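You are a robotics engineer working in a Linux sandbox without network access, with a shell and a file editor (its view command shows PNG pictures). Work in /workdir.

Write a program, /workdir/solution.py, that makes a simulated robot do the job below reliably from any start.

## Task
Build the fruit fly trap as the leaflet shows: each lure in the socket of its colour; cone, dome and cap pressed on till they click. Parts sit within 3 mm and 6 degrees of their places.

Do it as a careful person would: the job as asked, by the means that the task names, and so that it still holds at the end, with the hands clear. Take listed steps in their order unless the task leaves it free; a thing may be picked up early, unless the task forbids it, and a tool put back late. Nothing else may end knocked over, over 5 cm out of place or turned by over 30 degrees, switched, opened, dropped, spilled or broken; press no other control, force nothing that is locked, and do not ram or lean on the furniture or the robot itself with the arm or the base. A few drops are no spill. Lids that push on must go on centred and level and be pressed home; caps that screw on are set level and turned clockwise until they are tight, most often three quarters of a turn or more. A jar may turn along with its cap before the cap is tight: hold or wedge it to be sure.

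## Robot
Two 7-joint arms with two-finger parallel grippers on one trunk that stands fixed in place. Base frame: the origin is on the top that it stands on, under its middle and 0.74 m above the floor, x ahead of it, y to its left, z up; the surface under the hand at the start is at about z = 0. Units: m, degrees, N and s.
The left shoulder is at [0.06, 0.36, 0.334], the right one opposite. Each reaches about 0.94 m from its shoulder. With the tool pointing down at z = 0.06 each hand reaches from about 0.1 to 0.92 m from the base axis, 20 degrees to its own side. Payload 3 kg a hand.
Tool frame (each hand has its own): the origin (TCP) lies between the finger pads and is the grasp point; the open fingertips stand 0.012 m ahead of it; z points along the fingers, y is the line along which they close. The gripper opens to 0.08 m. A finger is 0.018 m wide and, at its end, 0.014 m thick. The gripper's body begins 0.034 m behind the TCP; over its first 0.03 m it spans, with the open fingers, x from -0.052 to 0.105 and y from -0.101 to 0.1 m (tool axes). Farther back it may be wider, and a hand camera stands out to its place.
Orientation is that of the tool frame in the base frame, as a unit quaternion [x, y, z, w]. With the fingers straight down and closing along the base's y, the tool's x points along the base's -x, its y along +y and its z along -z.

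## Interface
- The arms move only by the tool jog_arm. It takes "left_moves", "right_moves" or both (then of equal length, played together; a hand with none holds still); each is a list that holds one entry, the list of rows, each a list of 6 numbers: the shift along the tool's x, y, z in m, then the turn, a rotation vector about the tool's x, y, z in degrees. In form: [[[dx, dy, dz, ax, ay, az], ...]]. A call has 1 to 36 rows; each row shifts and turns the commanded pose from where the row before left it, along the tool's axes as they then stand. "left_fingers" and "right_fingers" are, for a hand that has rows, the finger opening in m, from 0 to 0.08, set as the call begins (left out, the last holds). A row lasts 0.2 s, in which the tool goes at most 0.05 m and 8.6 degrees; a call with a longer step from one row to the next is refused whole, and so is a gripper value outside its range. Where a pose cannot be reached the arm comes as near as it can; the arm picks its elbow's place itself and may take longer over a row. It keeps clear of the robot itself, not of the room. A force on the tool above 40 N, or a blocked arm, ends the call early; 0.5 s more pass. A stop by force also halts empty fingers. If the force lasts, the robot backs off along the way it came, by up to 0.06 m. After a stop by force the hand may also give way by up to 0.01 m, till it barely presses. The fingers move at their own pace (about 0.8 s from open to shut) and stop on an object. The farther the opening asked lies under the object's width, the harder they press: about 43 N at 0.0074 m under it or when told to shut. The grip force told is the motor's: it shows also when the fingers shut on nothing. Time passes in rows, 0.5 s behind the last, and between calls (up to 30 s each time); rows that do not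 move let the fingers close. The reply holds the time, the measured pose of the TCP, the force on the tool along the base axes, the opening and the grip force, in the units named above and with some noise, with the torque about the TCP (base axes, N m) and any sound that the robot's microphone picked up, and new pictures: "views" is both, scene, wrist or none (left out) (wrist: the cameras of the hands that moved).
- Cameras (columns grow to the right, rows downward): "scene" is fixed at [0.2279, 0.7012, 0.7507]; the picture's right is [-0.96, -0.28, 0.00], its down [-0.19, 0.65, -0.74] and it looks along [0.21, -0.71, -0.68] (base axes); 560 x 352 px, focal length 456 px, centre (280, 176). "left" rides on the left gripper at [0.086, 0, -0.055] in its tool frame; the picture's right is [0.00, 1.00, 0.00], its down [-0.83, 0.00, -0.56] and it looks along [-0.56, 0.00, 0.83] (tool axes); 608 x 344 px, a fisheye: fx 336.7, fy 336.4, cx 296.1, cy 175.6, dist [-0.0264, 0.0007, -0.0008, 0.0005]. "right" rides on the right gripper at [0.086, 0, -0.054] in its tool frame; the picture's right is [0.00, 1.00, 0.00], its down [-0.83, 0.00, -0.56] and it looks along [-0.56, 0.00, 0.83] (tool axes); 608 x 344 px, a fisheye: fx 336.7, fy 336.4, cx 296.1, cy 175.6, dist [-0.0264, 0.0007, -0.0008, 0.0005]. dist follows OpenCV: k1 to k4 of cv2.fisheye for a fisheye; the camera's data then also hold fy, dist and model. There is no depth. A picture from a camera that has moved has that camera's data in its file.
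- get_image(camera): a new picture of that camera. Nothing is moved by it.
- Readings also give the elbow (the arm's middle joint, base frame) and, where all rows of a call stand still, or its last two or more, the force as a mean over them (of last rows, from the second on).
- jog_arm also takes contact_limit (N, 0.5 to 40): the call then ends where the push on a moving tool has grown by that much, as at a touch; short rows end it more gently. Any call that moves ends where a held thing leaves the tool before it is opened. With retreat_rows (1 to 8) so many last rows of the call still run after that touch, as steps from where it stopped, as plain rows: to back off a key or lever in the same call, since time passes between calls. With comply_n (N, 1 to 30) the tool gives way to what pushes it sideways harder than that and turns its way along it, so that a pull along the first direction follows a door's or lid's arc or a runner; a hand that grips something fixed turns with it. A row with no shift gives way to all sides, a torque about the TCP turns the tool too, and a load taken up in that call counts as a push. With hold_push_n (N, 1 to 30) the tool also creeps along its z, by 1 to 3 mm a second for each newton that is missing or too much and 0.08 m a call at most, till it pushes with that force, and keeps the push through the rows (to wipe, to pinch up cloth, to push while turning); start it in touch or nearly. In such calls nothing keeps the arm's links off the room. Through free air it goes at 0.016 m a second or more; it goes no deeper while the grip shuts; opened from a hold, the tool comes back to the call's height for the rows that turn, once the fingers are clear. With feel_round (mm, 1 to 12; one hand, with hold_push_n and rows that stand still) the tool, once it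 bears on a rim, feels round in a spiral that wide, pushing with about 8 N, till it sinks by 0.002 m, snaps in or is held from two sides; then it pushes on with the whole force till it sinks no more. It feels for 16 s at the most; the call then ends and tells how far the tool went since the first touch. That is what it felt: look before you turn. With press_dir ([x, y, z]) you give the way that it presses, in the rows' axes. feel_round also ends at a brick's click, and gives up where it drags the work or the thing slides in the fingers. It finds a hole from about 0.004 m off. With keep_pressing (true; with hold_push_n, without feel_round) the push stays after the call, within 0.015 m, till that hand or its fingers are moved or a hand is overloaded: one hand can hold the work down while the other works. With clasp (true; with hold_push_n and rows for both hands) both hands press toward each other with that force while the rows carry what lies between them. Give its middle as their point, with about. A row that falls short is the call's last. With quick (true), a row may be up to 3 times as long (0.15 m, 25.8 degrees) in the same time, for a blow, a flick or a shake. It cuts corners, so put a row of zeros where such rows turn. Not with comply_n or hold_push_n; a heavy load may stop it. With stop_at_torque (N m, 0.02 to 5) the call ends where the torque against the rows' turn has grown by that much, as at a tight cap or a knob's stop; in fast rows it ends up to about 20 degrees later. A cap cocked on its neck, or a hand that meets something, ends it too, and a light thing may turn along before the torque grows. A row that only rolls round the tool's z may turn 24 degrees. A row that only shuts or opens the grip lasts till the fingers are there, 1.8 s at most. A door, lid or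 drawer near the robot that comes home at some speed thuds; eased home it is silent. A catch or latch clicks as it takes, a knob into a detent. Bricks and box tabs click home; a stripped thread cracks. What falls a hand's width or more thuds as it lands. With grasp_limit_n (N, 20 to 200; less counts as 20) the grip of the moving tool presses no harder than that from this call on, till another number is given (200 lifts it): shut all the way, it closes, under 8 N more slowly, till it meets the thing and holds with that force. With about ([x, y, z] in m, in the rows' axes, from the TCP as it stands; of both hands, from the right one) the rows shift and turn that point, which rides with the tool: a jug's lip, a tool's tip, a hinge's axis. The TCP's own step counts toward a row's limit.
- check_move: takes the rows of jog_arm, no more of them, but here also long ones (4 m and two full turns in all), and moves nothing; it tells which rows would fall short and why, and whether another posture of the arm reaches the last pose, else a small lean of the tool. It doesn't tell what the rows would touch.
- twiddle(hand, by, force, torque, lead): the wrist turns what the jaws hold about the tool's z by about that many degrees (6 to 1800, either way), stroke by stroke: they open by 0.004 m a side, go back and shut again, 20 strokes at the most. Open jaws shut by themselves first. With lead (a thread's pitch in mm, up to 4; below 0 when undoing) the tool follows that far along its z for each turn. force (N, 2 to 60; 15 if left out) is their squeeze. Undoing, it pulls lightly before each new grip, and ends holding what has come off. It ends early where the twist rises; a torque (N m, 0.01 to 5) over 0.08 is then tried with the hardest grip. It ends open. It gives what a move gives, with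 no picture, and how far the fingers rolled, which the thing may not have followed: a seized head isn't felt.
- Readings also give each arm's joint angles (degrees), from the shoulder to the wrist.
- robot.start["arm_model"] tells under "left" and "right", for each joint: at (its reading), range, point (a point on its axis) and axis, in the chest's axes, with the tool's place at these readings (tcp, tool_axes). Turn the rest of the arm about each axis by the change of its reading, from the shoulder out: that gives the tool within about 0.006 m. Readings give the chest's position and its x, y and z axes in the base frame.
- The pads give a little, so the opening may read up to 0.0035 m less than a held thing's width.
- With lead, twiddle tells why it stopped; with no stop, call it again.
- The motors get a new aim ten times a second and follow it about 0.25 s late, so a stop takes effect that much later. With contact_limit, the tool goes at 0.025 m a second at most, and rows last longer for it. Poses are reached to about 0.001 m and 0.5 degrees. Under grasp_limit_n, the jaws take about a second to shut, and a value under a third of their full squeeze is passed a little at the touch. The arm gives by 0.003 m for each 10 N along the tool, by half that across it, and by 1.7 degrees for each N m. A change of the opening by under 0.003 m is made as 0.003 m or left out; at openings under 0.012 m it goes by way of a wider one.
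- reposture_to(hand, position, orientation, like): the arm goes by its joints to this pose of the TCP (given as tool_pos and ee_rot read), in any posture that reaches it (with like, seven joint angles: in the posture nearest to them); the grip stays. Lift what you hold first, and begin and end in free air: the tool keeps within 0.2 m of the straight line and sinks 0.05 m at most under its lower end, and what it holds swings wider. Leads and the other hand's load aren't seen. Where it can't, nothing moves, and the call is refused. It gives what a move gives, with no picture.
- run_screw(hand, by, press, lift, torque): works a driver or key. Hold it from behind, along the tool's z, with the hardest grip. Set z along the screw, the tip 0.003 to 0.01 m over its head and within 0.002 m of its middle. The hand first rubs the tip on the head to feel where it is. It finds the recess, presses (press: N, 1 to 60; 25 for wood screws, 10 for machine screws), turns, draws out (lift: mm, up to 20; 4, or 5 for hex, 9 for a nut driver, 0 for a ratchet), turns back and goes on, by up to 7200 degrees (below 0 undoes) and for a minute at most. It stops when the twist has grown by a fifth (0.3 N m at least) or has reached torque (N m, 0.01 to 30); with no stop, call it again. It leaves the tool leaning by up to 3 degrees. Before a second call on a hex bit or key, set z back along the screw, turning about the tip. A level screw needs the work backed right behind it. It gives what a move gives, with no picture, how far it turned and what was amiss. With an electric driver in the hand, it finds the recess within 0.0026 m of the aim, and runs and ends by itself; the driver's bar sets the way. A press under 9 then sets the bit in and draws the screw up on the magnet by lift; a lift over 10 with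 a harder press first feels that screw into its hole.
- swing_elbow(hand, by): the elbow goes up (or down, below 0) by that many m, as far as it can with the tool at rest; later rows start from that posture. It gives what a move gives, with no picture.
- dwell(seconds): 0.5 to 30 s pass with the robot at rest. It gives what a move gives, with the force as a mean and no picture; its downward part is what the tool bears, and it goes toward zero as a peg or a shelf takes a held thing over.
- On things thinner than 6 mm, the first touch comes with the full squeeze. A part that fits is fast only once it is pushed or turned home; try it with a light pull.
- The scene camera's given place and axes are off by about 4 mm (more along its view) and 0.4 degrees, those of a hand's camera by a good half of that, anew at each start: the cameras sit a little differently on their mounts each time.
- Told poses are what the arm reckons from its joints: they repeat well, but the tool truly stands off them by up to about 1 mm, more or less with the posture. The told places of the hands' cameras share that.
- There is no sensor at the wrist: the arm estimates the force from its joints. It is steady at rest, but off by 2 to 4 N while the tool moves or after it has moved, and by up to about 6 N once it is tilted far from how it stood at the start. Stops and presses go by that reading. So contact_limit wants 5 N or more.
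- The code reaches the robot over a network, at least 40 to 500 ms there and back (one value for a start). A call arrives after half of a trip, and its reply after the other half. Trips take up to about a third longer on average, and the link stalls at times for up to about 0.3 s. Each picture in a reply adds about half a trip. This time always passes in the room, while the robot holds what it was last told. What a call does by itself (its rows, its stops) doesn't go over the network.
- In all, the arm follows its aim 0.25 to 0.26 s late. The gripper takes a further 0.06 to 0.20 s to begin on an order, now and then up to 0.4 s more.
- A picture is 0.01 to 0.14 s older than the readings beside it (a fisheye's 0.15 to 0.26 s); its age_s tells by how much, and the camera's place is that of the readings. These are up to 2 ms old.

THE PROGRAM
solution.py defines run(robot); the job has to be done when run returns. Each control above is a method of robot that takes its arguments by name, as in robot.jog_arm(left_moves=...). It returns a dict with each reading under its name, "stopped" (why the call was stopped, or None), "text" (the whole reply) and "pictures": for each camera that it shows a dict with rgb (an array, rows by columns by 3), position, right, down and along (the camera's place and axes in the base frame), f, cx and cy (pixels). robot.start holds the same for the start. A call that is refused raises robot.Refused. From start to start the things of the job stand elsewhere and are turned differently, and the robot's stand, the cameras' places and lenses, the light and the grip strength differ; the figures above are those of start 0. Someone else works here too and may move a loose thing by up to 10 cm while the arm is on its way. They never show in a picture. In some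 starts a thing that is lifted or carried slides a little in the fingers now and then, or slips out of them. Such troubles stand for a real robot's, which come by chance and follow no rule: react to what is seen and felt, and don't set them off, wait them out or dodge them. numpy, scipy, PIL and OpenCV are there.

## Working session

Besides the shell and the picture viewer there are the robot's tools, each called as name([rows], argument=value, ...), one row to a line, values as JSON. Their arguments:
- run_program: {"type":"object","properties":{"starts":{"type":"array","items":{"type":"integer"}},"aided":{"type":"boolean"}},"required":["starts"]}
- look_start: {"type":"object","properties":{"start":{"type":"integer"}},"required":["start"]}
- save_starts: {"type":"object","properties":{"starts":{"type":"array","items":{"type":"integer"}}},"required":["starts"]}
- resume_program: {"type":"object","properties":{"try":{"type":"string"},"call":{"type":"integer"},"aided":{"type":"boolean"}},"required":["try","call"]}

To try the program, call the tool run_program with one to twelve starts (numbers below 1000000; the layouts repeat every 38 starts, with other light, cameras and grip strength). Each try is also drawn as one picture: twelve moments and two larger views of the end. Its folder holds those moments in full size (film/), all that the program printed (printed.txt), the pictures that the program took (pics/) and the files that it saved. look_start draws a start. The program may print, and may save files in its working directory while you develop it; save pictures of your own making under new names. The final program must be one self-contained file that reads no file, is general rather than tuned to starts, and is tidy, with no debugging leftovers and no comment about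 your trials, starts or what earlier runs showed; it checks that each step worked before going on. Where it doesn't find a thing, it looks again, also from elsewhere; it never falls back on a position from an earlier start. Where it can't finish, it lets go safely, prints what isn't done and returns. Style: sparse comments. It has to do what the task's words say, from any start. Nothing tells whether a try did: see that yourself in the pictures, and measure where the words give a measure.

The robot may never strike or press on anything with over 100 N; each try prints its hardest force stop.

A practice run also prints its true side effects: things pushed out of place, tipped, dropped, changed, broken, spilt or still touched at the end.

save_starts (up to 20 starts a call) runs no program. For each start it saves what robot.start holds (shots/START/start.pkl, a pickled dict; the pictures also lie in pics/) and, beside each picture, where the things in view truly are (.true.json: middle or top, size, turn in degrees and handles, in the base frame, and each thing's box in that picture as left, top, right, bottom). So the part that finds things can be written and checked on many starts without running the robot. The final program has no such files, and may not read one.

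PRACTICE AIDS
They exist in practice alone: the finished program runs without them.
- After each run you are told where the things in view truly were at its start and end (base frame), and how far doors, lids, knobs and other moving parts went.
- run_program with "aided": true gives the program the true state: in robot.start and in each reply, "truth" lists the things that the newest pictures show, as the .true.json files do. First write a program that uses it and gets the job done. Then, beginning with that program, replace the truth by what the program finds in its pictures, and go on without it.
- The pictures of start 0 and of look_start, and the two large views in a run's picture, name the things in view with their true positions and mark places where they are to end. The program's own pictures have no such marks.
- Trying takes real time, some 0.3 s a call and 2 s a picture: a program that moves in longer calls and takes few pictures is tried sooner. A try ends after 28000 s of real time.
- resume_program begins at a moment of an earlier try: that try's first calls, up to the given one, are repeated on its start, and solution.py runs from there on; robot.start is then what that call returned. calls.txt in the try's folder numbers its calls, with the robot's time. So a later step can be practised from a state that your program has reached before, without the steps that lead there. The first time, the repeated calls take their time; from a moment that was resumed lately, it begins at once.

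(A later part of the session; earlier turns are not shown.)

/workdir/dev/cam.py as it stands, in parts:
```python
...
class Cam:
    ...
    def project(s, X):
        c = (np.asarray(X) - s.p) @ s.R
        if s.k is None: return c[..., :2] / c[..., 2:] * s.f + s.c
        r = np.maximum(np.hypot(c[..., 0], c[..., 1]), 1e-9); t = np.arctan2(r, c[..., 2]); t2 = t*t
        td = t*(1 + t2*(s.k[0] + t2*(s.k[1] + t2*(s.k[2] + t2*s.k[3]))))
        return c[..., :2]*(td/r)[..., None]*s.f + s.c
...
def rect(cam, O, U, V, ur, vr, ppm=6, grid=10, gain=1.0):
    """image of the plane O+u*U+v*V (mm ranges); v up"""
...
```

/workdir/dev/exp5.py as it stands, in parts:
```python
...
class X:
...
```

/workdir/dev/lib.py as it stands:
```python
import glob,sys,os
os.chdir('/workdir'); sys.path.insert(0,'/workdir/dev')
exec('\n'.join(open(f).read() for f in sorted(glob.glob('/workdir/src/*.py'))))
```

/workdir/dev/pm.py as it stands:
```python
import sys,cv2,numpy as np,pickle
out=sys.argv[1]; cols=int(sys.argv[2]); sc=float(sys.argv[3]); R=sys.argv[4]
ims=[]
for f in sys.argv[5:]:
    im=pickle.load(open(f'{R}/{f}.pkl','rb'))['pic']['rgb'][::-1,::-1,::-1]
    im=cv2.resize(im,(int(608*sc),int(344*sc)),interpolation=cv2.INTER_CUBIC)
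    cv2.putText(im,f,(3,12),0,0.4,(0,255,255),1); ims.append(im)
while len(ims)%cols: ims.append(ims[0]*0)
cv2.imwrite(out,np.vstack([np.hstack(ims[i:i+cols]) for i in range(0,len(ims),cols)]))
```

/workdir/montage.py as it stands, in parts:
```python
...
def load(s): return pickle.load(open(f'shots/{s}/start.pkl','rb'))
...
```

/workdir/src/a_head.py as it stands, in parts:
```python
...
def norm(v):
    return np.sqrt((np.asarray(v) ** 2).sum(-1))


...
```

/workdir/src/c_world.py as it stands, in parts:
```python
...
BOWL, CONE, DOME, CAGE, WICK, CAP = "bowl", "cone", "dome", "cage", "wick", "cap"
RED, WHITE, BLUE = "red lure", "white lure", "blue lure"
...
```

run_program(starts=[1,3,4,8,9,15,17,18,27,31,34,35], aided=true)

```text
start 1: the program ran to its end; ended at 74 s after 34 calls; force stops 0; side effects: none; picture: runs/008_start1/film.png
truly, at the start (base frame, m): trap bowl middle [0.361, 0.201, 0.024], turned -63.0 degrees; red lure middle [0.168, 0.317, 0.032], turned -38.0 degrees; white lure middle [0.167, 0.611, 0.032], turned 163.0 degrees; blue lure middle [0.434, 0.476, 0.032], turned 9.0 degrees; green wick cage middle [0.305, -0.157, 0.027], turned -112.0 degrees; pink wick middle [0.431, -0.019, 0.03], turned 86.0 degrees; black entry cone middle [0.225, 0.322, 0.015], turned -131.0 degrees; clear dome middle [0.169, -0.023, 0.054], turned -124.0 degrees; green hanger cap middle [0.349, 0.372, 0.028], turned -129.0 degrees; leaflet middle [0.647, 0.444, 0.133], turned -84.0 degrees
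truly, at the end (base frame, m): trap bowl middle [0.361, 0.201, 0.024], turned -63.0 degrees; red lure middle [0.168, 0.317, 0.032], turned -38.0 degrees; white lure middle [0.167, 0.611, 0.032], turned 163.0 degrees; blue lure middle [0.434, 0.476, 0.032], turned 9.0 degrees; green wick cage middle [0.305, -0.157, 0.027], turned -112.0 degrees; pink wick middle [0.431, -0.019, 0.03], turned 86.0 degrees; black entry cone middle [0.225, 0.322, 0.015], turned -131.0 degrees; clear dome middle [0.169, -0.023, 0.054], turned -124.0 degrees; green hanger cap middle [0.349, 0.372, 0.028], turned -129.0 degrees
t 73.5

start 3: the program ran to its end; ended at 61 s after 34 calls; force stops 0; side effects: none; picture: runs/008_start3/film.png
truly, at the start (base frame, m): trap bowl middle [0.153, 0.135, 0.024], turned 85.0 degrees; red lure middle [0.462, 0.106, 0.032], turned -55.0 degrees; white lure middle [0.4, 0.259, 0.032], turned 147.0 degrees; blue lure middle [0.339, 0.368, 0.032], turned 8.0 degrees; green wick cage middle [0.276, -0.201, 0.027], turned 178.0 degrees; pink wick middle [0.274, -0.251, 0.03], turned 47.0 degrees; black entry cone middle [0.314, 0.286, 0.015], turned -176.0 degrees; clear dome middle [0.311, -0.038, 0.054], turned 162.0 degrees; green hanger cap middle [0.341, 0.105, 0.028], turned 7.0 degrees; leaflet middle [0.641, 0.338, 0.133], turned -80.0 degrees
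truly, at the end (base frame, m): trap bowl middle [0.153, 0.135, 0.024], turned 85.0 degrees; red lure middle [0.462, 0.106, 0.032], turned -55.0 degrees; white lure middle [0.4, 0.259, 0.032], turned 147.0 degrees; blue lure middle [0.339, 0.368, 0.032], turned 8.0 degrees; green wick cage middle [0.276, -0.201, 0.027], turned 178.0 degrees; pink wick middle [0.274, -0.251, 0.03], turned 47.0 degrees; black entry cone middle [0.314, 0.286, 0.015], turned -176.0 degrees; clear dome middle [0.311, -0.038, 0.054], turned 162.0 degrees; green hanger cap middle [0.341, 0.105, 0.028], turned 7.0 degrees
t 61.0

start 4: the program ran to its end; ended at 61 s after 34 calls; force stops 0; side effects: none; picture: runs/008_start4/film.png
truly, at the start (base frame, m): trap bowl middle [0.533, -0.203, 0.024], turned 35.0 degrees; red lure middle [0.176, 0.317, 0.032], turned -18.0 degrees; white lure middle [0.36, 0.196, 0.032], turned 118.0 degrees; blue lure middle [0.501, 0.116, 0.032], turned -142.0 degrees; green wick cage middle [0.219, 0.064, 0.027], turned -164.0 degrees; pink wick middle [0.316, -0.322, 0.03], turned 40.0 degrees; black entry cone middle [0.214, 0.217, 0.015], turned -40.0 degrees; clear dome middle [0.133, -0.161, 0.054], turned 59.0 degrees; green hanger cap middle [0.396, -0.033, 0.028], turned 115.0 degrees; leaflet middle [0.632, 0.179, 0.133], turned -91.0 degrees
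truly, at the end (base frame, m): trap bowl middle [0.533, -0.203, 0.024], turned 35.0 degrees; red lure middle [0.176, 0.317, 0.032], turned -18.0 degrees; white lure middle [0.36, 0.196, 0.032], turned 118.0 degrees; blue lure middle [0.501, 0.116, 0.032], turned -142.0 degrees; green wick cage middle [0.219, 0.064, 0.027], turned -164.0 degrees; pink wick middle [0.316, -0.322, 0.03], turned 40.0 degrees; black entry cone middle [0.214, 0.217, 0.015], turned -40.0 degrees; clear dome middle [0.133, -0.161, 0.054], turned 59.0 degrees; green hanger cap middle [0.396, -0.033, 0.028], turned 115.0 degrees
t 61.1

start 8: the program ran to its end; ended at 61 s after 34 calls; force stops 0; side effects: none; picture: runs/008_start8/film.png
truly, at the start (base frame, m): trap bowl middle [0.463, -0.235, 0.024], turned 85.0 degrees; red lure middle [0.428, 0.253, 0.032], turned 162.0 degrees; white lure middle [0.362, 0.391, 0.032], turned -61.0 degrees; blue lure middle [0.333, 0.05, 0.032], turned -122.0 degrees; green wick cage middle [0.253, -0.406, 0.027], turned -79.0 degrees; pink wick middle [0.394, -0.108, 0.03], turned -84.0 degrees; clear dome middle [0.107, -0.199, 0.054], turned -41.0 degrees; green hanger cap middle [0.391, 0.049, 0.028], turned -88.0 degrees; leaflet middle [0.621, 0.225, 0.133], turned -97.0 degrees
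truly, at the end (base frame, m): trap bowl middle [0.463, -0.235, 0.024], turned 85.0 degrees; red lure middle [0.428, 0.253, 0.032], turned 162.0 degrees; white lure middle [0.362, 0.391, 0.032], turned -61.0 degrees; blue lure middle [0.333, 0.05, 0.032], turned -122.0 degrees; green wick cage middle [0.253, -0.406, 0.027], turned -79.0 degrees; pink wick middle [0.394, -0.108, 0.03], turned -84.0 degrees; black entry cone middle [0.254, 0.147, 0.015], turned -64.0 degrees; clear dome middle [0.107, -0.199, 0.054], turned -41.0 degrees; green hanger cap middle [0.391, 0.049, 0.028], turned -88.0 degrees
t 61.4

start 9: the program ran to its end; ended at 72 s after 34 calls; force stops 0; side effects: none; picture: runs/008_start9/film.png
truly, at the start (base frame, m): trap bowl middle [0.166, 0.032, 0.024], turned 46.0 degrees; red lure middle [0.179, 0.407, 0.032], turned 60.0 degrees; white lure middle [0.351, 0.599, 0.032], turned 37.0 degrees; blue lure middle [0.331, 0.34, 0.032], turned 46.0 degrees; green wick cage middle [0.157, -0.207, 0.027], turned 44.0 degrees; pink wick middle [0.239, -0.177, 0.03], turned -33.0 degrees; black entry cone middle [0.41, 0.124, 0.015], turned -3.0 degrees; clear dome middle [0.436, -0.076, 0.054], turned -147.0 degrees; green hanger cap middle [0.32, 0.272, 0.028], turned -119.0 degrees; leaflet middle [0.564, 0.279, 0.133], turned -93.0 degrees
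truly, at the end (base frame, m): trap bowl middle [0.166, 0.032, 0.024], turned 46.0 degrees; red lure middle [0.179, 0.407, 0.032], turned 60.0 degrees; white lure middle [0.351, 0.599, 0.032], turned 37.0 degrees; blue lure middle [0.331, 0.34, 0.032], turned 46.0 degrees; green wick cage middle [0.157, -0.207, 0.027], turned 44.0 degrees; pink wick middle [0.239, -0.177, 0.03], turned -33.0 degrees; black entry cone middle [0.41, 0.124, 0.015], turned -3.0 degrees; clear dome middle [0.436, -0.076, 0.054], turned -147.0 degrees; green hanger cap middle [0.32, 0.272, 0.028], turned -119.0 degrees
t 72.4

start 15: the program ran to its end; ended at 67 s after 34 calls; force stops 0; side effects: none; picture: runs/008_start15/film.png
truly, at the start (base frame, m): trap bowl middle [0.207, -0.08, 0.024], turned -91.0 degrees; red lure middle [0.376, -0.085, 0.032], turned 169.0 degrees; white lure middle [0.373, -0.133, 0.032], turned 103.0 degrees; blue lure middle [0.32, -0.067, 0.032], turned -175.0 degrees; black entry cone middle [0.19, 0.28, 0.015], turned 141.0 degrees; clear dome middle [0.227, -0.345, 0.054], turned -58.0 degrees; green hanger cap middle [0.548, -0.473, 0.028], turned -63.0 degrees; leaflet middle [0.599, 0.083, 0.133], turned -91.0 degrees
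truly, at the end (base frame, m): trap bowl middle [0.207, -0.08, 0.024], turned -91.0 degrees; red lure middle [0.376, -0.085, 0.032], turned 169.0 degrees; white lure middle [0.373, -0.133, 0.032], turned 103.0 degrees; blue lure middle [0.32, -0.067, 0.032], turned -175.0 degrees; green wick cage middle [0.13, -0.59, 0.027], turned 145.0 degrees; pink wick middle [0.235, -0.536, 0.03], turned -175.0 degrees; black entry cone middle [0.19, 0.28, 0.015], turned 141.0 degrees; clear dome middle [0.227, -0.345, 0.054], turned -58.0 degrees; green hanger cap middle [0.548, -0.473, 0.028], turned -63.0 degrees
t 66.6

start 17: the program ran to its end; ended at 76 s after 34 calls; force stops 0; side effects: none; picture: runs/008_start17/film.png
truly, at the start (base frame, m): trap bowl middle [0.364, -0.027, 0.024], turned 51.0 degrees; red lure middle [0.129, -0.016, 0.032], turned 26.0 degrees; white lure middle [0.097, 0.131, 0.032], turned -1.0 degrees; blue lure middle [0.144, 0.099, 0.032], turned -127.0 degrees; green wick cage middle [0.49, -0.387, 0.027], turned -133.0 degrees; pink wick middle [0.164, -0.261, 0.03], turned 11.0 degrees; black entry cone middle [0.409, 0.162, 0.015], turned -106.0 degrees; clear dome middle [0.236, -0.432, 0.054], turned 70.0 degrees; green hanger cap middle [0.213, -0.189, 0.028], turned 144.0 degrees; leaflet middle [0.646, -0.012, 0.133], turned -100.0 degrees
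truly, at the end (base frame, m): trap bowl middle [0.364, -0.027, 0.024], turned 51.0 degrees; red lure middle [0.129, -0.016, 0.032], turned 26.0 degrees; white lure middle [0.097, 0.131, 0.032], turned -1.0 degrees; blue lure middle [0.144, 0.099, 0.032], turned -127.0 degrees; green wick cage middle [0.49, -0.387, 0.027], turned -133.0 degrees; pink wick middle [0.164, -0.261, 0.03], turned 11.0 degrees; black entry cone middle [0.409, 0.162, 0.015], turned -106.0 degrees; clear dome middle [0.236, -0.432, 0.054], turned 70.0 degrees; green hanger cap middle [0.213, -0.189, 0.028], turned 144.0 degrees
t 76.2

start 18: the program ran to its end; ended at 60 s after 34 calls; force stops 0; side effects: none; picture: runs/008_start18/film.png
truly, at the start (base frame, m): trap bowl middle [0.161, 0.056, 0.024], turned 41.0 degrees; red lure middle [0.316, -0.041, 0.032], turned -43.0 degrees; white lure middle [0.234, 0.183, 0.032], turned 74.0 degrees; blue lure middle [0.127, 0.494, 0.032], turned 33.0 degrees; green wick cage middle [0.244, -0.367, 0.027], turned 83.0 degrees; pink wick middle [0.21, -0.426, 0.03], turned -72.0 degrees; black entry cone middle [0.327, 0.211, 0.015], turned 158.0 degrees; clear dome middle [0.096, -0.158, 0.054], turned 37.0 degrees; green hanger cap middle [0.398, -0.091, 0.028], turned 130.0 degrees; leaflet middle [0.561, 0.267, 0.133], turned -90.0 degrees
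truly, at the end (base frame, m): trap bowl middle [0.161, 0.056, 0.024], turned 41.0 degrees; red lure middle [0.316, -0.041, 0.032], turned -43.0 degrees; white lure middle [0.234, 0.183, 0.032], turned 74.0 degrees; blue lure middle [0.127, 0.494, 0.032], turned 33.0 degrees; green wick cage middle [0.244, -0.367, 0.027], turned 83.0 degrees; pink wick middle [0.21, -0.426, 0.03], turned -72.0 degrees; black entry cone middle [0.327, 0.211, 0.015], turned 158.0 degrees; clear dome middle [0.096, -0.158, 0.054], turned 37.0 degrees; green hanger cap middle [0.398, -0.091, 0.028], turned 130.0 degrees
t 59.6

start 27: the program ran to its end; ended at 65 s after 34 calls; force stops 0; side effects: none; picture: runs/008_start27/film.png
truly, at the start (base frame, m): trap bowl middle [0.412, 0.518, 0.024], turned 1.0 degrees; red lure middle [0.315, 0.653, 0.032], turned -88.0 degrees; white lure middle [0.18, 0.631, 0.032], turned 160.0 degrees; blue lure middle [0.246, 0.508, 0.032], turned 37.0 degrees; green wick cage middle [0.475, 0.078, 0.027], turned 54.0 degrees; pink wick middle [0.43, -0.183, 0.03], turned -170.0 degrees; black entry cone middle [0.42, 0.402, 0.015], turned -112.0 degrees; clear dome middle [0.156, 0.103, 0.054], turned 45.0 degrees; green hanger cap middle [0.339, 0.076, 0.028], turned -39.0 degrees; leaflet middle [0.621, 0.453, 0.133], turned -95.0 degrees
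truly, at the end (base frame, m): trap bowl middle [0.412, 0.518, 0.024], turned 1.0 degrees; red lure middle [0.315, 0.653, 0.032], turned -88.0 degrees; white lure middle [0.18, 0.631, 0.032], turned 160.0 degrees; blue lure middle [0.246, 0.508, 0.032], turned 37.0 degrees; green wick cage middle [0.475, 0.078, 0.027], turned 54.0 degrees; pink wick middle [0.43, -0.183, 0.03], turned -170.0 degrees; black entry cone middle [0.42, 0.402, 0.015], turned -112.0 degrees; clear dome middle [0.156, 0.103, 0.054], turned 45.0 degrees; green hanger cap middle [0.339, 0.076, 0.028], turned -39.0 degrees
t 65.4

start 31: the program ran to its end; ended at 66 s after 34 calls; force stops 0; side effects: none; picture: runs/008_start31/film.png
truly, at the start (base frame, m): trap bowl middle [0.356, -0.096, 0.024], turned -98.0 degrees; red lure middle [0.253, 0.12, 0.032], turned 45.0 degrees; white lure middle [0.341, 0.164, 0.032], turned -113.0 degrees; blue lure middle [0.086, 0.057, 0.032], turned 154.0 degrees; green wick cage middle [0.483, -0.407, 0.027], turned -115.0 degrees; pink wick middle [0.121, -0.076, 0.03], turned -87.0 degrees; black entry cone middle [0.344, 0.349, 0.015], turned 6.0 degrees; clear dome middle [0.009, -0.189, 0.054], turned -19.0 degrees; green hanger cap middle [0.22, 0.004, 0.028], turned 43.0 degrees; leaflet middle [0.569, 0.052, 0.133], turned -88.0 degrees
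truly, at the end (base frame, m): trap bowl middle [0.356, -0.096, 0.024], turned -98.0 degrees; red lure middle [0.253, 0.12, 0.032], turned 45.0 degrees; white lure middle [0.341, 0.164, 0.032], turned -113.0 degrees; blue lure middle [0.086, 0.057, 0.032], turned 154.0 degrees; green wick cage middle [0.483, -0.407, 0.027], turned -115.0 degrees; pink wick middle [0.121, -0.076, 0.03], turned -87.0 degrees; black entry cone middle [0.344, 0.349, 0.015], turned 6.0 degrees; clear dome middle [0.009, -0.189, 0.054], turned -19.0 degrees; green hanger cap middle [0.22, 0.004, 0.028], turned 43.0 degrees
t 65.6

start 34: the program ran to its end; ended at 63 s after 34 calls; force stops 0; side effects: none; picture: runs/008_start34/film.png
truly, at the start (base frame, m): trap bowl middle [0.376, 0.118, 0.024], turned -28.0 degrees; red lure middle [0.159, 0.449, 0.008], turned 152.0 degrees; white lure middle [0.305, 0.332, 0.032], turned -70.0 degrees; blue lure middle [0.184, 0.09, 0.032], turned -122.0 degrees; pink wick middle [0.353, -0.115, 0.03], turned -174.0 degrees; black entry cone middle [0.293, 0.461, 0.015], turned -131.0 degrees; clear dome middle [0.51, -0.268, 0.054], turned -47.0 degrees; green hanger cap middle [0.208, 0.019, 0.028], turned -30.0 degrees; leaflet middle [0.607, 0.197, 0.133], turned -95.0 degrees
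truly, at the end (base frame, m): trap bowl middle [0.376, 0.118, 0.024], turned -28.0 degrees; red lure middle [0.159, 0.449, 0.008], turned 152.0 degrees; white lure middle [0.305, 0.332, 0.032], turned -70.0 degrees; blue lure middle [0.184, 0.09, 0.032], turned -122.0 degrees; green wick cage middle [0.197, -0.284, 0.027], turned -65.0 degrees; pink wick middle [0.353, -0.115, 0.03], turned -174.0 degrees; black entry cone middle [0.293, 0.461, 0.015], turned -131.0 degrees; clear dome middle [0.51, -0.268, 0.054], turned -47.0 degrees; green hanger cap middle [0.208, 0.019, 0.028], turned -30.0 degrees
t 62.8

start 35: the program ran to its end; ended at 65 s after 34 calls; force stops 0; side effects: none; picture: runs/008_start35/film.png
truly, at the start (base frame, m): trap bowl middle [0.161, 0.073, 0.024], turned -84.0 degrees; red lure middle [0.219, 0.2, 0.032], turned -163.0 degrees; white lure middle [0.249, 0.268, 0.032], turned -49.0 degrees; blue lure middle [0.351, 0.294, 0.032], turned 100.0 degrees; green wick cage middle [0.539, -0.006, 0.027], turned -62.0 degrees; pink wick middle [0.385, -0.292, 0.03], turned 115.0 degrees; black entry cone middle [0.409, -0.02, 0.015], turned 144.0 degrees; clear dome middle [0.199, -0.132, 0.054], turned -49.0 degrees; green hanger cap middle [0.472, 0.091, 0.028], turned 78.0 degrees; leaflet middle [0.519, 0.382, 0.133], turned -77.0 degrees
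truly, at the end (base frame, m): trap bowl middle [0.161, 0.073, 0.024], turned -84.0 degrees; red lure middle [0.219, 0.2, 0.032], turned -163.0 degrees; white lure middle [0.249, 0.268, 0.032], turned -49.0 degrees; blue lure middle [0.351, 0.294, 0.032], turned 100.0 degrees; green wick cage middle [0.539, -0.006, 0.027], turned -62.0 degrees; pink wick middle [0.385, -0.292, 0.03], turned 115.0 degrees; black entry cone middle [0.409, -0.02, 0.015], turned 144.0 degrees; clear dome middle [0.199, -0.132, 0.054], turned -49.0 degrees; green hanger cap middle [0.472, 0.091, 0.028], turned 78.0 degrees
t 65.1
```

```bash
cd /workdir; cat > dev/sv.py <<'E'
import sys,pickle,cv2,numpy as np
D=pickle.load(open(sys.argv[1],'rb')); ims=[cv2.resize(d['pic']['rgb'][:,:,::-1],(456,258),interpolation=cv2.INTER_AREA) for d in D]
while len(ims)%4: ims.append(ims[0]*0)
cv2.imwrite('/tmp/m1.png',np.vstack([np.hstack(ims[i:i+4]) for i in range(0,len(ims),4)]))
E
python dev/sv.py runs/008_start15/survey.pkl
```

```text
(no output)
```

View /tmp/m1.png

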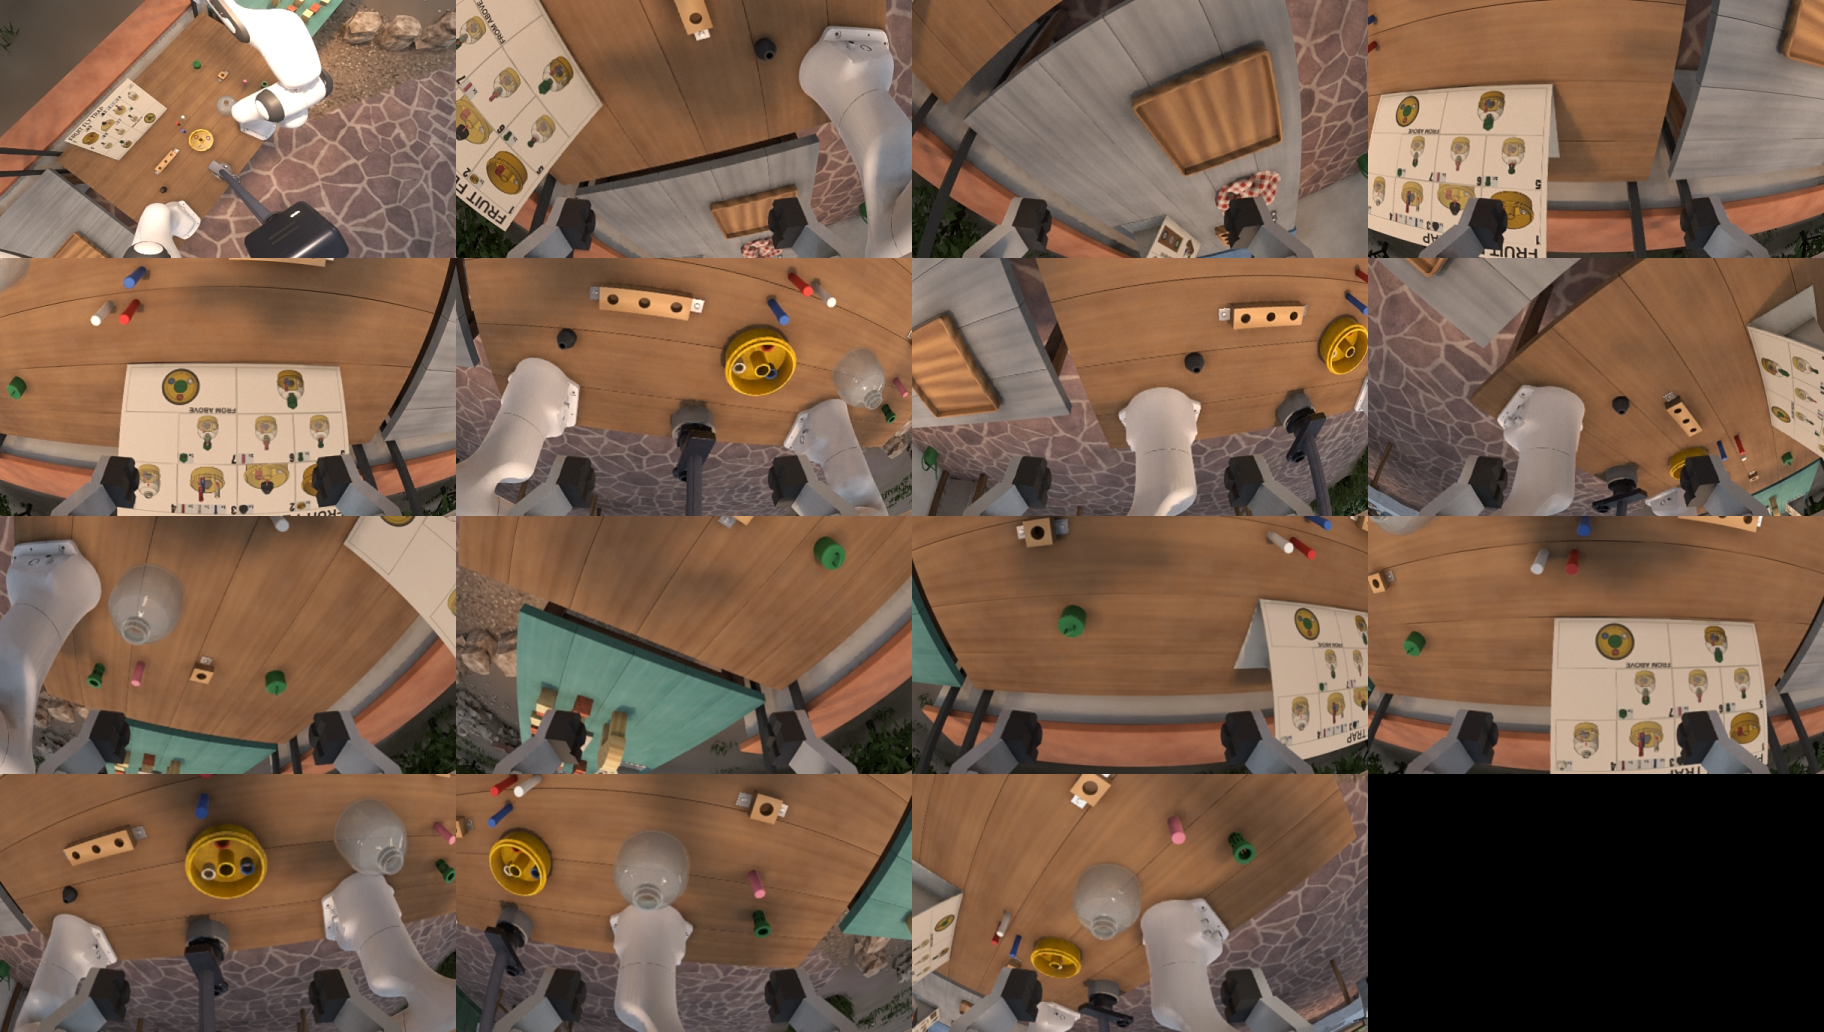

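```bash
cd /workdir; cat > dev/data.py <<'E'
import pickle,glob,numpy as np
NAMES = {'trap bowl':'bowl','black entry cone':'cone','clear dome':'dome','green wick cage':'cage','pink wick':'wick','green hanger cap':'cap','red lure':'red lure','white lure':'white lure','blue lure':'blue lure','leaflet':'leaflet'}
def survey(path):
    D=pickle.load(open(path,'rb')); T={}
    for d in D:
        for t in d['read'].get('truth') or []: T[NAMES[t['name']]]=t
    return D,T
E
cat > dev/col.py <<'E'
exec(open('/workdir/dev/lib.py').read())
from cam import Cam; from data import *
import matplotlib; 
E
python -c "import matplotlib; print(matplotlib.__version__)"; python -c "import sklearn" ; cat > dev/col.py <<'E'
exec(open('/workdir/dev/lib.py').read())
from cam import Cam; from data import *
CORE={BOWL:(.05,.02,.04),CONE:(.009,.005,.018),DOME:(.045,.01,.06),CAGE:(.012,.01,.05),WICK:(.005,.008,.052),CAP:(.018,.006,.035),RED:(.004,.008,.056),WHITE:(.004,.008,.056),BLUE:(.004,.008,.056)}
S={n:[] for n in list(CORE)+['table','leaflet']}; rng=np.random.default_rng(0)
for f in sorted(glob.glob('runs/008_*/survey.pkl')):
    D,T=survey(f); meds=[]
    for d in D[1:]:
        cam=Cam(d['pic']); rgb=cam.rgb.astype(float)
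        G=np.c_[rng.uniform(.15,.45,3000),rng.uniform(-.45,.45,3000),np.zeros(3000)]; uv=cam.project(G).round().astype(int)
        ok=(uv[:,0]>0)&(uv[:,0]<607)&(uv[:,1]>0)&(uv[:,1]<250)
        if ok.sum()<100: continue
        px=rgb[uv[ok,1],uv[ok,0]]; med=np.median(px,0); meds.append(med); S['table'].append(px[:300]/med)
        for n,(r,z0,z1) in CORE.items():
            t=T[n]
            if t['tilt']>5: continue
            a=rng.uniform(0,6.3,60); rr=r*np.sqrt(rng.random(60)); X=np.c_[t['centre'][0]+rr*np.cos(a),t['centre'][1]+rr*np.sin(a),rng.uniform(z0,z1,60)]
            uv=cam.project(X).round().astype(int); ok=(uv[:,0]>0)&(uv[:,0]<607)&(uv[:,1]>0)&(uv[:,1]<250)
            if ok.all() and norm(X[0]-cam.p)<.62: S[n].append(rgb[uv[:,1],uv[:,0]]/med)
    meds=np.array(meds); print(f[9:16],' '.join('%d,%d,%d'%tuple(m) for m in meds[[0,1,2,3,-4,-3,-2,-1]]))
im=np.zeros((600,1400,3),np.uint8)
COL={BOWL:(0,255,255),CONE:(90,90,90),DOME:(255,255,0),CAGE:(0,160,0),WICK:(200,120,255),CAP:(100,255,100),RED:(0,0,255),WHITE:(255,255,255),BLUE:(255,80,0),'table':(40,110,190)}
for n in ['table']+list(CORE):
    c=np.vstack(S[n])*[130,90,60]+4; u=np.log(c[:,0]/c[:,1]); v=np.log(c[:,2]/c[:,1]); L=np.log(c.mean(1)/97)
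    print(n,len(c),*[np.percentile(w,[5,25,50,75,95]).round(2) for w in (u,v,L)])
    for a,b,l in zip(u[::2],v[::2],L[::2]):
        cv2.circle(im,(int(300+a*180),int(230-b*170)),1,COL[n],-1); cv2.circle(im,(int(1000+a*180),int(200-l*230)),1,COL[n],-1)
cv2.imwrite('/tmp/c.png',im)
E
python dev/col.py
```

```text
Traceback (most recent call last):
  File "<string>", line 1, in <module>
    import matplotlib; print(matplotlib.__version__)
    ^^^^^^^^^^^^^^^^^
ModuleNotFoundError: No module named 'matplotlib'
Traceback (most recent call last):
  File "<string>", line 1, in <module>
    import sklearn
ModuleNotFoundError: No module named 'sklearn'
Traceback (most recent call last):
  File "/workdir/dev/col.py", line 6, in <module>
    D,T=survey(f); meds=[]
        ~~~~~~^^^
  File "/workdir/dev/data.py", line 6, in survey
    for t in d['read'].get('truth') or []: T[NAMES[t['name']]]=t
                                             ~~~~~^^^^^^^^^^^
KeyError: 'red wedge brick'
```

View /tmp/c.png

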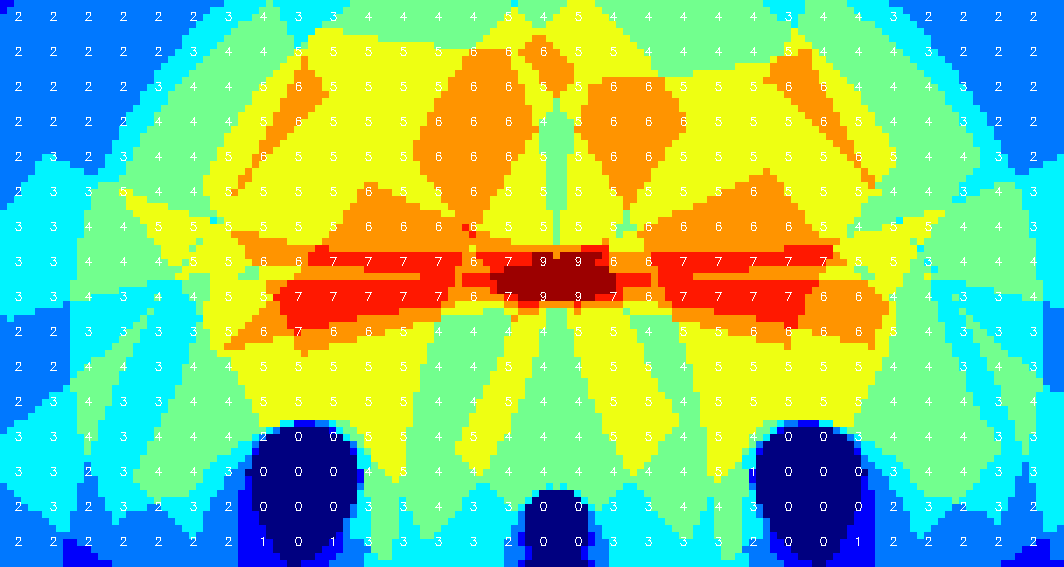

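```bash
cd /workdir; sed -i "s/for t in d\['read'\].get('truth') or \[\]: T\[NAMES\[t\['name'\]\]\]=t/for t in d['read'].get('truth') or []: T[NAMES.get(t['name'],t['name'])]=t/" dev/data.py; python dev/col.py; python - <<'E'
import sys; sys.path.insert(0,'dev')
from data import *
for s in (15,1):
    D,T=survey(f'runs/008_start{s}/survey.pkl'); print({n:t['centre'] for n,t in T.items() if n not in NAMES.values()})
E
```

```text
start1/ 161,110,69 151,101,58 126,87,54 128,89,58 124,86,54 127,89,58 134,95,63 123,87,59
start15 112,80,56 155,106,71 160,110,73 158,109,72 141,98,67 132,92,62 138,96,64 139,98,66
start17 100,74,51 110,80,51 109,80,54 96,70,47 68,47,30 60,42,26 60,41,26 65,45,28
start18 100,66,44 116,76,51 109,72,48 104,69,45 100,69,44 103,71,45 116,80,51 107,74,48
start27 109,75,50 101,72,48 104,71,47 109,76,50 114,78,52 115,79,52 110,75,49 105,73,49
start3/ 136,98,68 138,101,69 132,96,66 136,99,68 123,84,56 121,81,54 131,89,59 133,90,61
start31 109,78,49 94,65,39 108,76,46 107,75,46 111,78,49 104,73,46 102,71,43 107,75,46
start34 96,69,45 100,70,44 100,70,46 104,74,48 122,80,51 122,80,50 130,85,54 130,86,55
start35 92,64,40 126,89,57 104,72,47 95,66,42 117,80,52 121,81,52 134,92,60 134,92,61
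start4/ 92,64,39 115,80,49 107,75,46 114,79,49 115,81,51 117,83,52 135,95,60 112,79,49
start8/ 89,65,45 97,70,48 93,67,45 93,67,45 102,75,51 111,82,56 114,83,56 106,78,53
start9/ 114,78,48 114,78,48 112,77,48 112,76,48 105,74,49 116,81,52 112,78,51 118,83,55
table 43200 [0.17 0.34 0.35 0.37 0.4 ] [-0.72 -0.41 -0.38 -0.36 -0.21] [-0.42 -0.08  0.    0.06  0.21]
bowl 2640 [0.15 0.32 0.38 0.43 0.75] [-2.92 -2.42 -1.63 -1.02 -0.15] [-1.04 -0.55 -0.32 -0.07  0.37]
cone 3840 [0.05 0.09 0.12 0.14 0.19] [-0.16 -0.11 -0.08 -0.05  0.  ] [-1.58 -0.91 -0.79 -0.67 -0.47]
dome 2400 [0.07 0.1  0.13 0.15 0.18] [-0.17 -0.13 -0.11 -0.09 -0.06] [0.12 0.28 0.38 0.48 0.56]
cage 2940 [-0.97 -0.6  -0.5  -0.41 -0.08] [-1.21 -0.78 -0.67 -0.51 -0.41] [-2.   -1.1  -0.79 -0.41 -0.02]
wick 3540 [0.54 0.61 0.63 0.66 0.69] [0.01 0.04 0.06 0.08 0.13] [-0.28 -0.05  0.06  0.17  0.56]
cap 3240 [-0.66 -0.56 -0.5  -0.46 -0.37] [-0.77 -0.56 -0.52 -0.49 -0.43] [-0.91 -0.44 -0.26 -0.15 -0.07]
red lure 2940 [0.91 1.18 1.29 1.38 1.5 ] [-0.55 -0.43 -0.37 -0.31 -0.15] [-0.85 -0.65 -0.5  -0.36  0.08]
white lure 3480 [0.08 0.12 0.13 0.15 0.19] [-0.17 -0.15 -0.12 -0.1  -0.06] [-0.02  0.2   0.35  0.46  0.82]
blue lure 3540 [-0.4  -0.33 -0.28 -0.2   0.05] [0.28 0.45 0.48 0.52 0.57] [-0.76 -0.57 -0.46 -0.36  0.06]
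{}
{'red wedge brick': [0.32, -0.77, 0.02], 'beige wedge brick': [0.32, -0.875, 0.02], 'wooden former': [0.44, -0.825, 0.087]}
```

View /tmp/c.png

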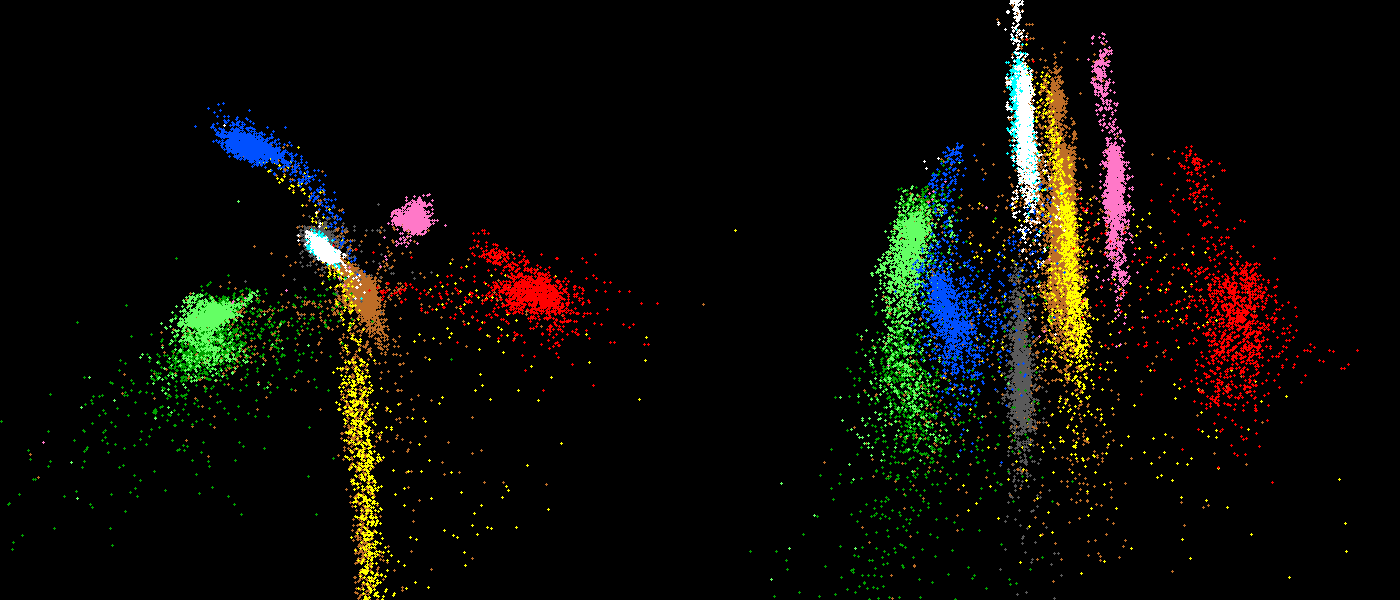

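```bash
cd /workdir; cat > dev/t.py <<'E'
import sys; sys.path.insert(0,'dev')
from cam import *; from data import *
D,T=survey('runs/008_start15/survey.pkl')
ims=[]
for z in (.03,):
  for i in (5,6,7,12):
    ims.append(rect(Cam(D[i]['pic']),[.3,.14,z],[0,1,0],[1,0,0],(-120,120),(-50,50),ppm=3,grid=20))
  for i in (8,10,13,14):
    ims.append(rect(Cam(D[i]['pic']),[.38,-.52,z],[0,1,0],[1,0,0],(-120,120),(-50,50),ppm=3,grid=20))
cv2.imwrite('/tmp/m1.png',np.vstack([np.hstack(ims[i:i+2]) for i in range(0,8,2)]))
E
python dev/t.py
```

```text
(no output)
```

View /tmp/m1.png

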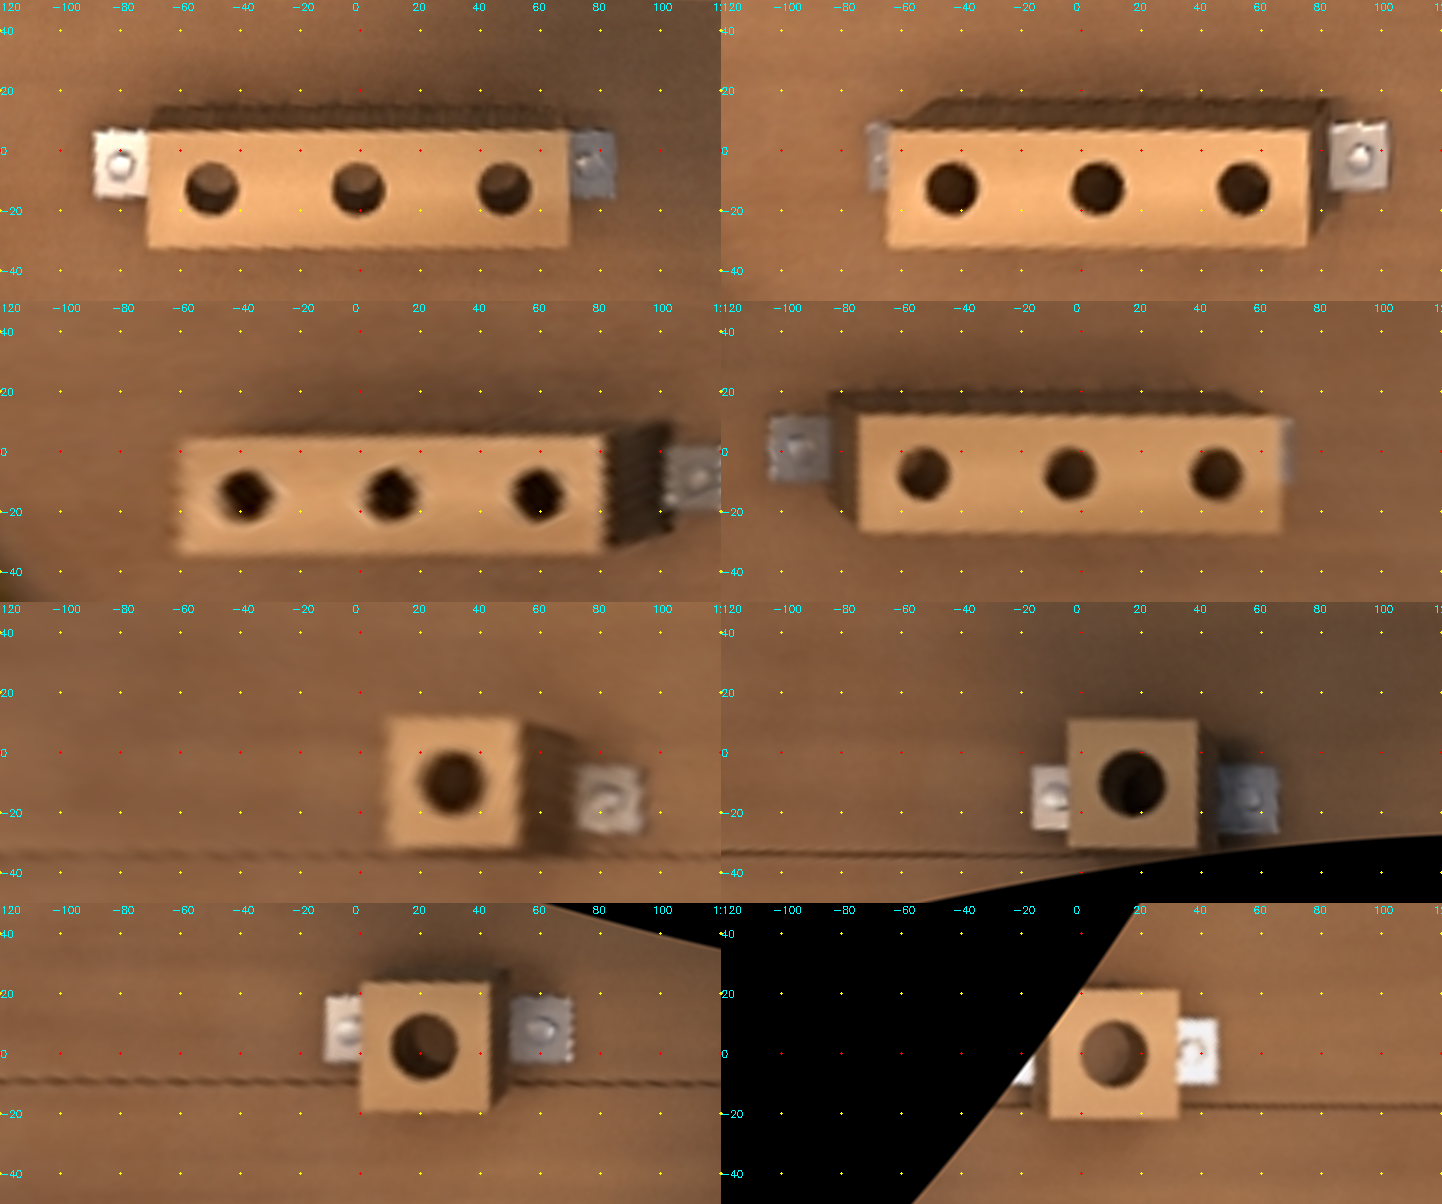

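```bash
cd /workdir; cat > dev/col2.py <<'E'
exec(open('/workdir/dev/col.py').read().split('im=np.zeros')[0].replace("print(f[9:16]","0 and print(f[9:16]"))
for n in ['table']+list(CORE):
    c=np.vstack(S[n])*[130,90,60]; s=c.sum(1)+12; u=(c[:,0]-c[:,1])/s; v=(c[:,2]-c[:,1])/s; L=np.log(s/292)
    print(n,len(c),*[np.percentile(w,[5,16,50,84,95]).round(3) for w in (u,v,L)])
E
python dev/col2.py; python - <<'E'
import sys; sys.path.insert(0,'dev')
from cam import *; from data import *
ims=[]
R='runs/005_start0'
for n,hr,vr in (('cone',30,(-45,25)),('lure',30,(-25,80)),('wick',30,(-25,80)),('cap',35,(-45,45)),('dome',80,(-20,120))):
    d=pickle.load(open(f'{R}/{n}_side.pkl','rb')); print(n,d.keys(),[k for k in d['read'] if 'tool_pos' in k], d['pic']['position'], d['read']['left_tool_pos'], d['read']['right_tool_pos'])
E
```

```text
table 43200 [0.062 0.125 0.137 0.147 0.16 ] [-0.198 -0.111 -0.102 -0.093 -0.061] [-0.425 -0.146 -0.     0.083  0.205]
bowl 2640 [0.054 0.118 0.177 0.217 0.317] [-0.37  -0.357 -0.298 -0.165 -0.045] [-1.042 -0.661 -0.321  0.052  0.368]
cone 3840 [0.017 0.029 0.04  0.054 0.069] [-0.051 -0.039 -0.025 -0.012  0.   ] [-1.583 -0.981 -0.79  -0.618 -0.476]
dome 2400 [0.025 0.032 0.044 0.056 0.066] [-0.051 -0.044 -0.036 -0.026 -0.019] [0.121 0.237 0.376 0.497 0.558]
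cage 2940 [-0.365 -0.246 -0.184 -0.131 -0.032] [-0.404 -0.294 -0.227 -0.165 -0.141] [-2.001 -1.416 -0.789 -0.153 -0.022]
wick 3540 [0.191 0.208 0.224 0.236 0.245] [0.001 0.008 0.015 0.025 0.035] [-0.285 -0.115  0.053  0.263  0.558]
cap 3240 [-0.232 -0.207 -0.179 -0.157 -0.136] [-0.259 -0.22  -0.184 -0.167 -0.154] [-0.911 -0.636 -0.259 -0.123 -0.07 ]
red lure 2940 [0.354 0.425 0.496 0.539 0.57 ] [-0.086 -0.071 -0.058 -0.044 -0.029] [-0.852 -0.721 -0.507 -0.306  0.076]
white lure 3480 [0.029 0.037 0.048 0.06  0.07 ] [-0.052 -0.047 -0.039 -0.028 -0.019] [-0.019  0.139  0.344  0.512  0.812]
blue lure 3540 [-0.098 -0.089 -0.072 -0.038  0.016] [0.096 0.159 0.184 0.206 0.222] [-0.761 -0.629 -0.466 -0.296  0.055]
cone dict_keys(['pic', 'read']) ['left_tool_pos', 'right_tool_pos'] [ 0.42   -0.1304  0.3018] [0.4198, 0.05, 0.2999] [0.4194, -0.0364, 0.3416]
lure dict_keys(['pic', 'read']) ['left_tool_pos', 'right_tool_pos'] [ 0.4198 -0.1307  0.2751] [0.4198, 0.0501, 0.2995] [0.4201, -0.0367, 0.3149]
wick dict_keys(['pic', 'read']) ['left_tool_pos', 'right_tool_pos'] [0.4203 0.1397 0.2778] [0.4198, 0.0464, 0.3182] [0.4198, -0.0499, 0.2998]
cap dict_keys(['pic', 'read']) ['left_tool_pos', 'right_tool_pos'] [0.4208 0.14   0.3015] [0.4205, 0.0469, 0.3416] [0.4201, -0.0503, 0.2999]
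dome dict_keys(['pic', 'read']) ['left_tool_pos', 'right_tool_pos'] [0.4198 0.1703 0.254 ] [0.4198, 0.0767, 0.2941] [0.4198, -0.0499, 0.2999]
```

```bash
cd /workdir; python dev/pm.py /tmp/m1.png 3 1.0 runs/005_start0 cone_side cone_under lure_side cap_side cap_under dome_side dome_under wick_side lure_under
```

```text
(no output)
```

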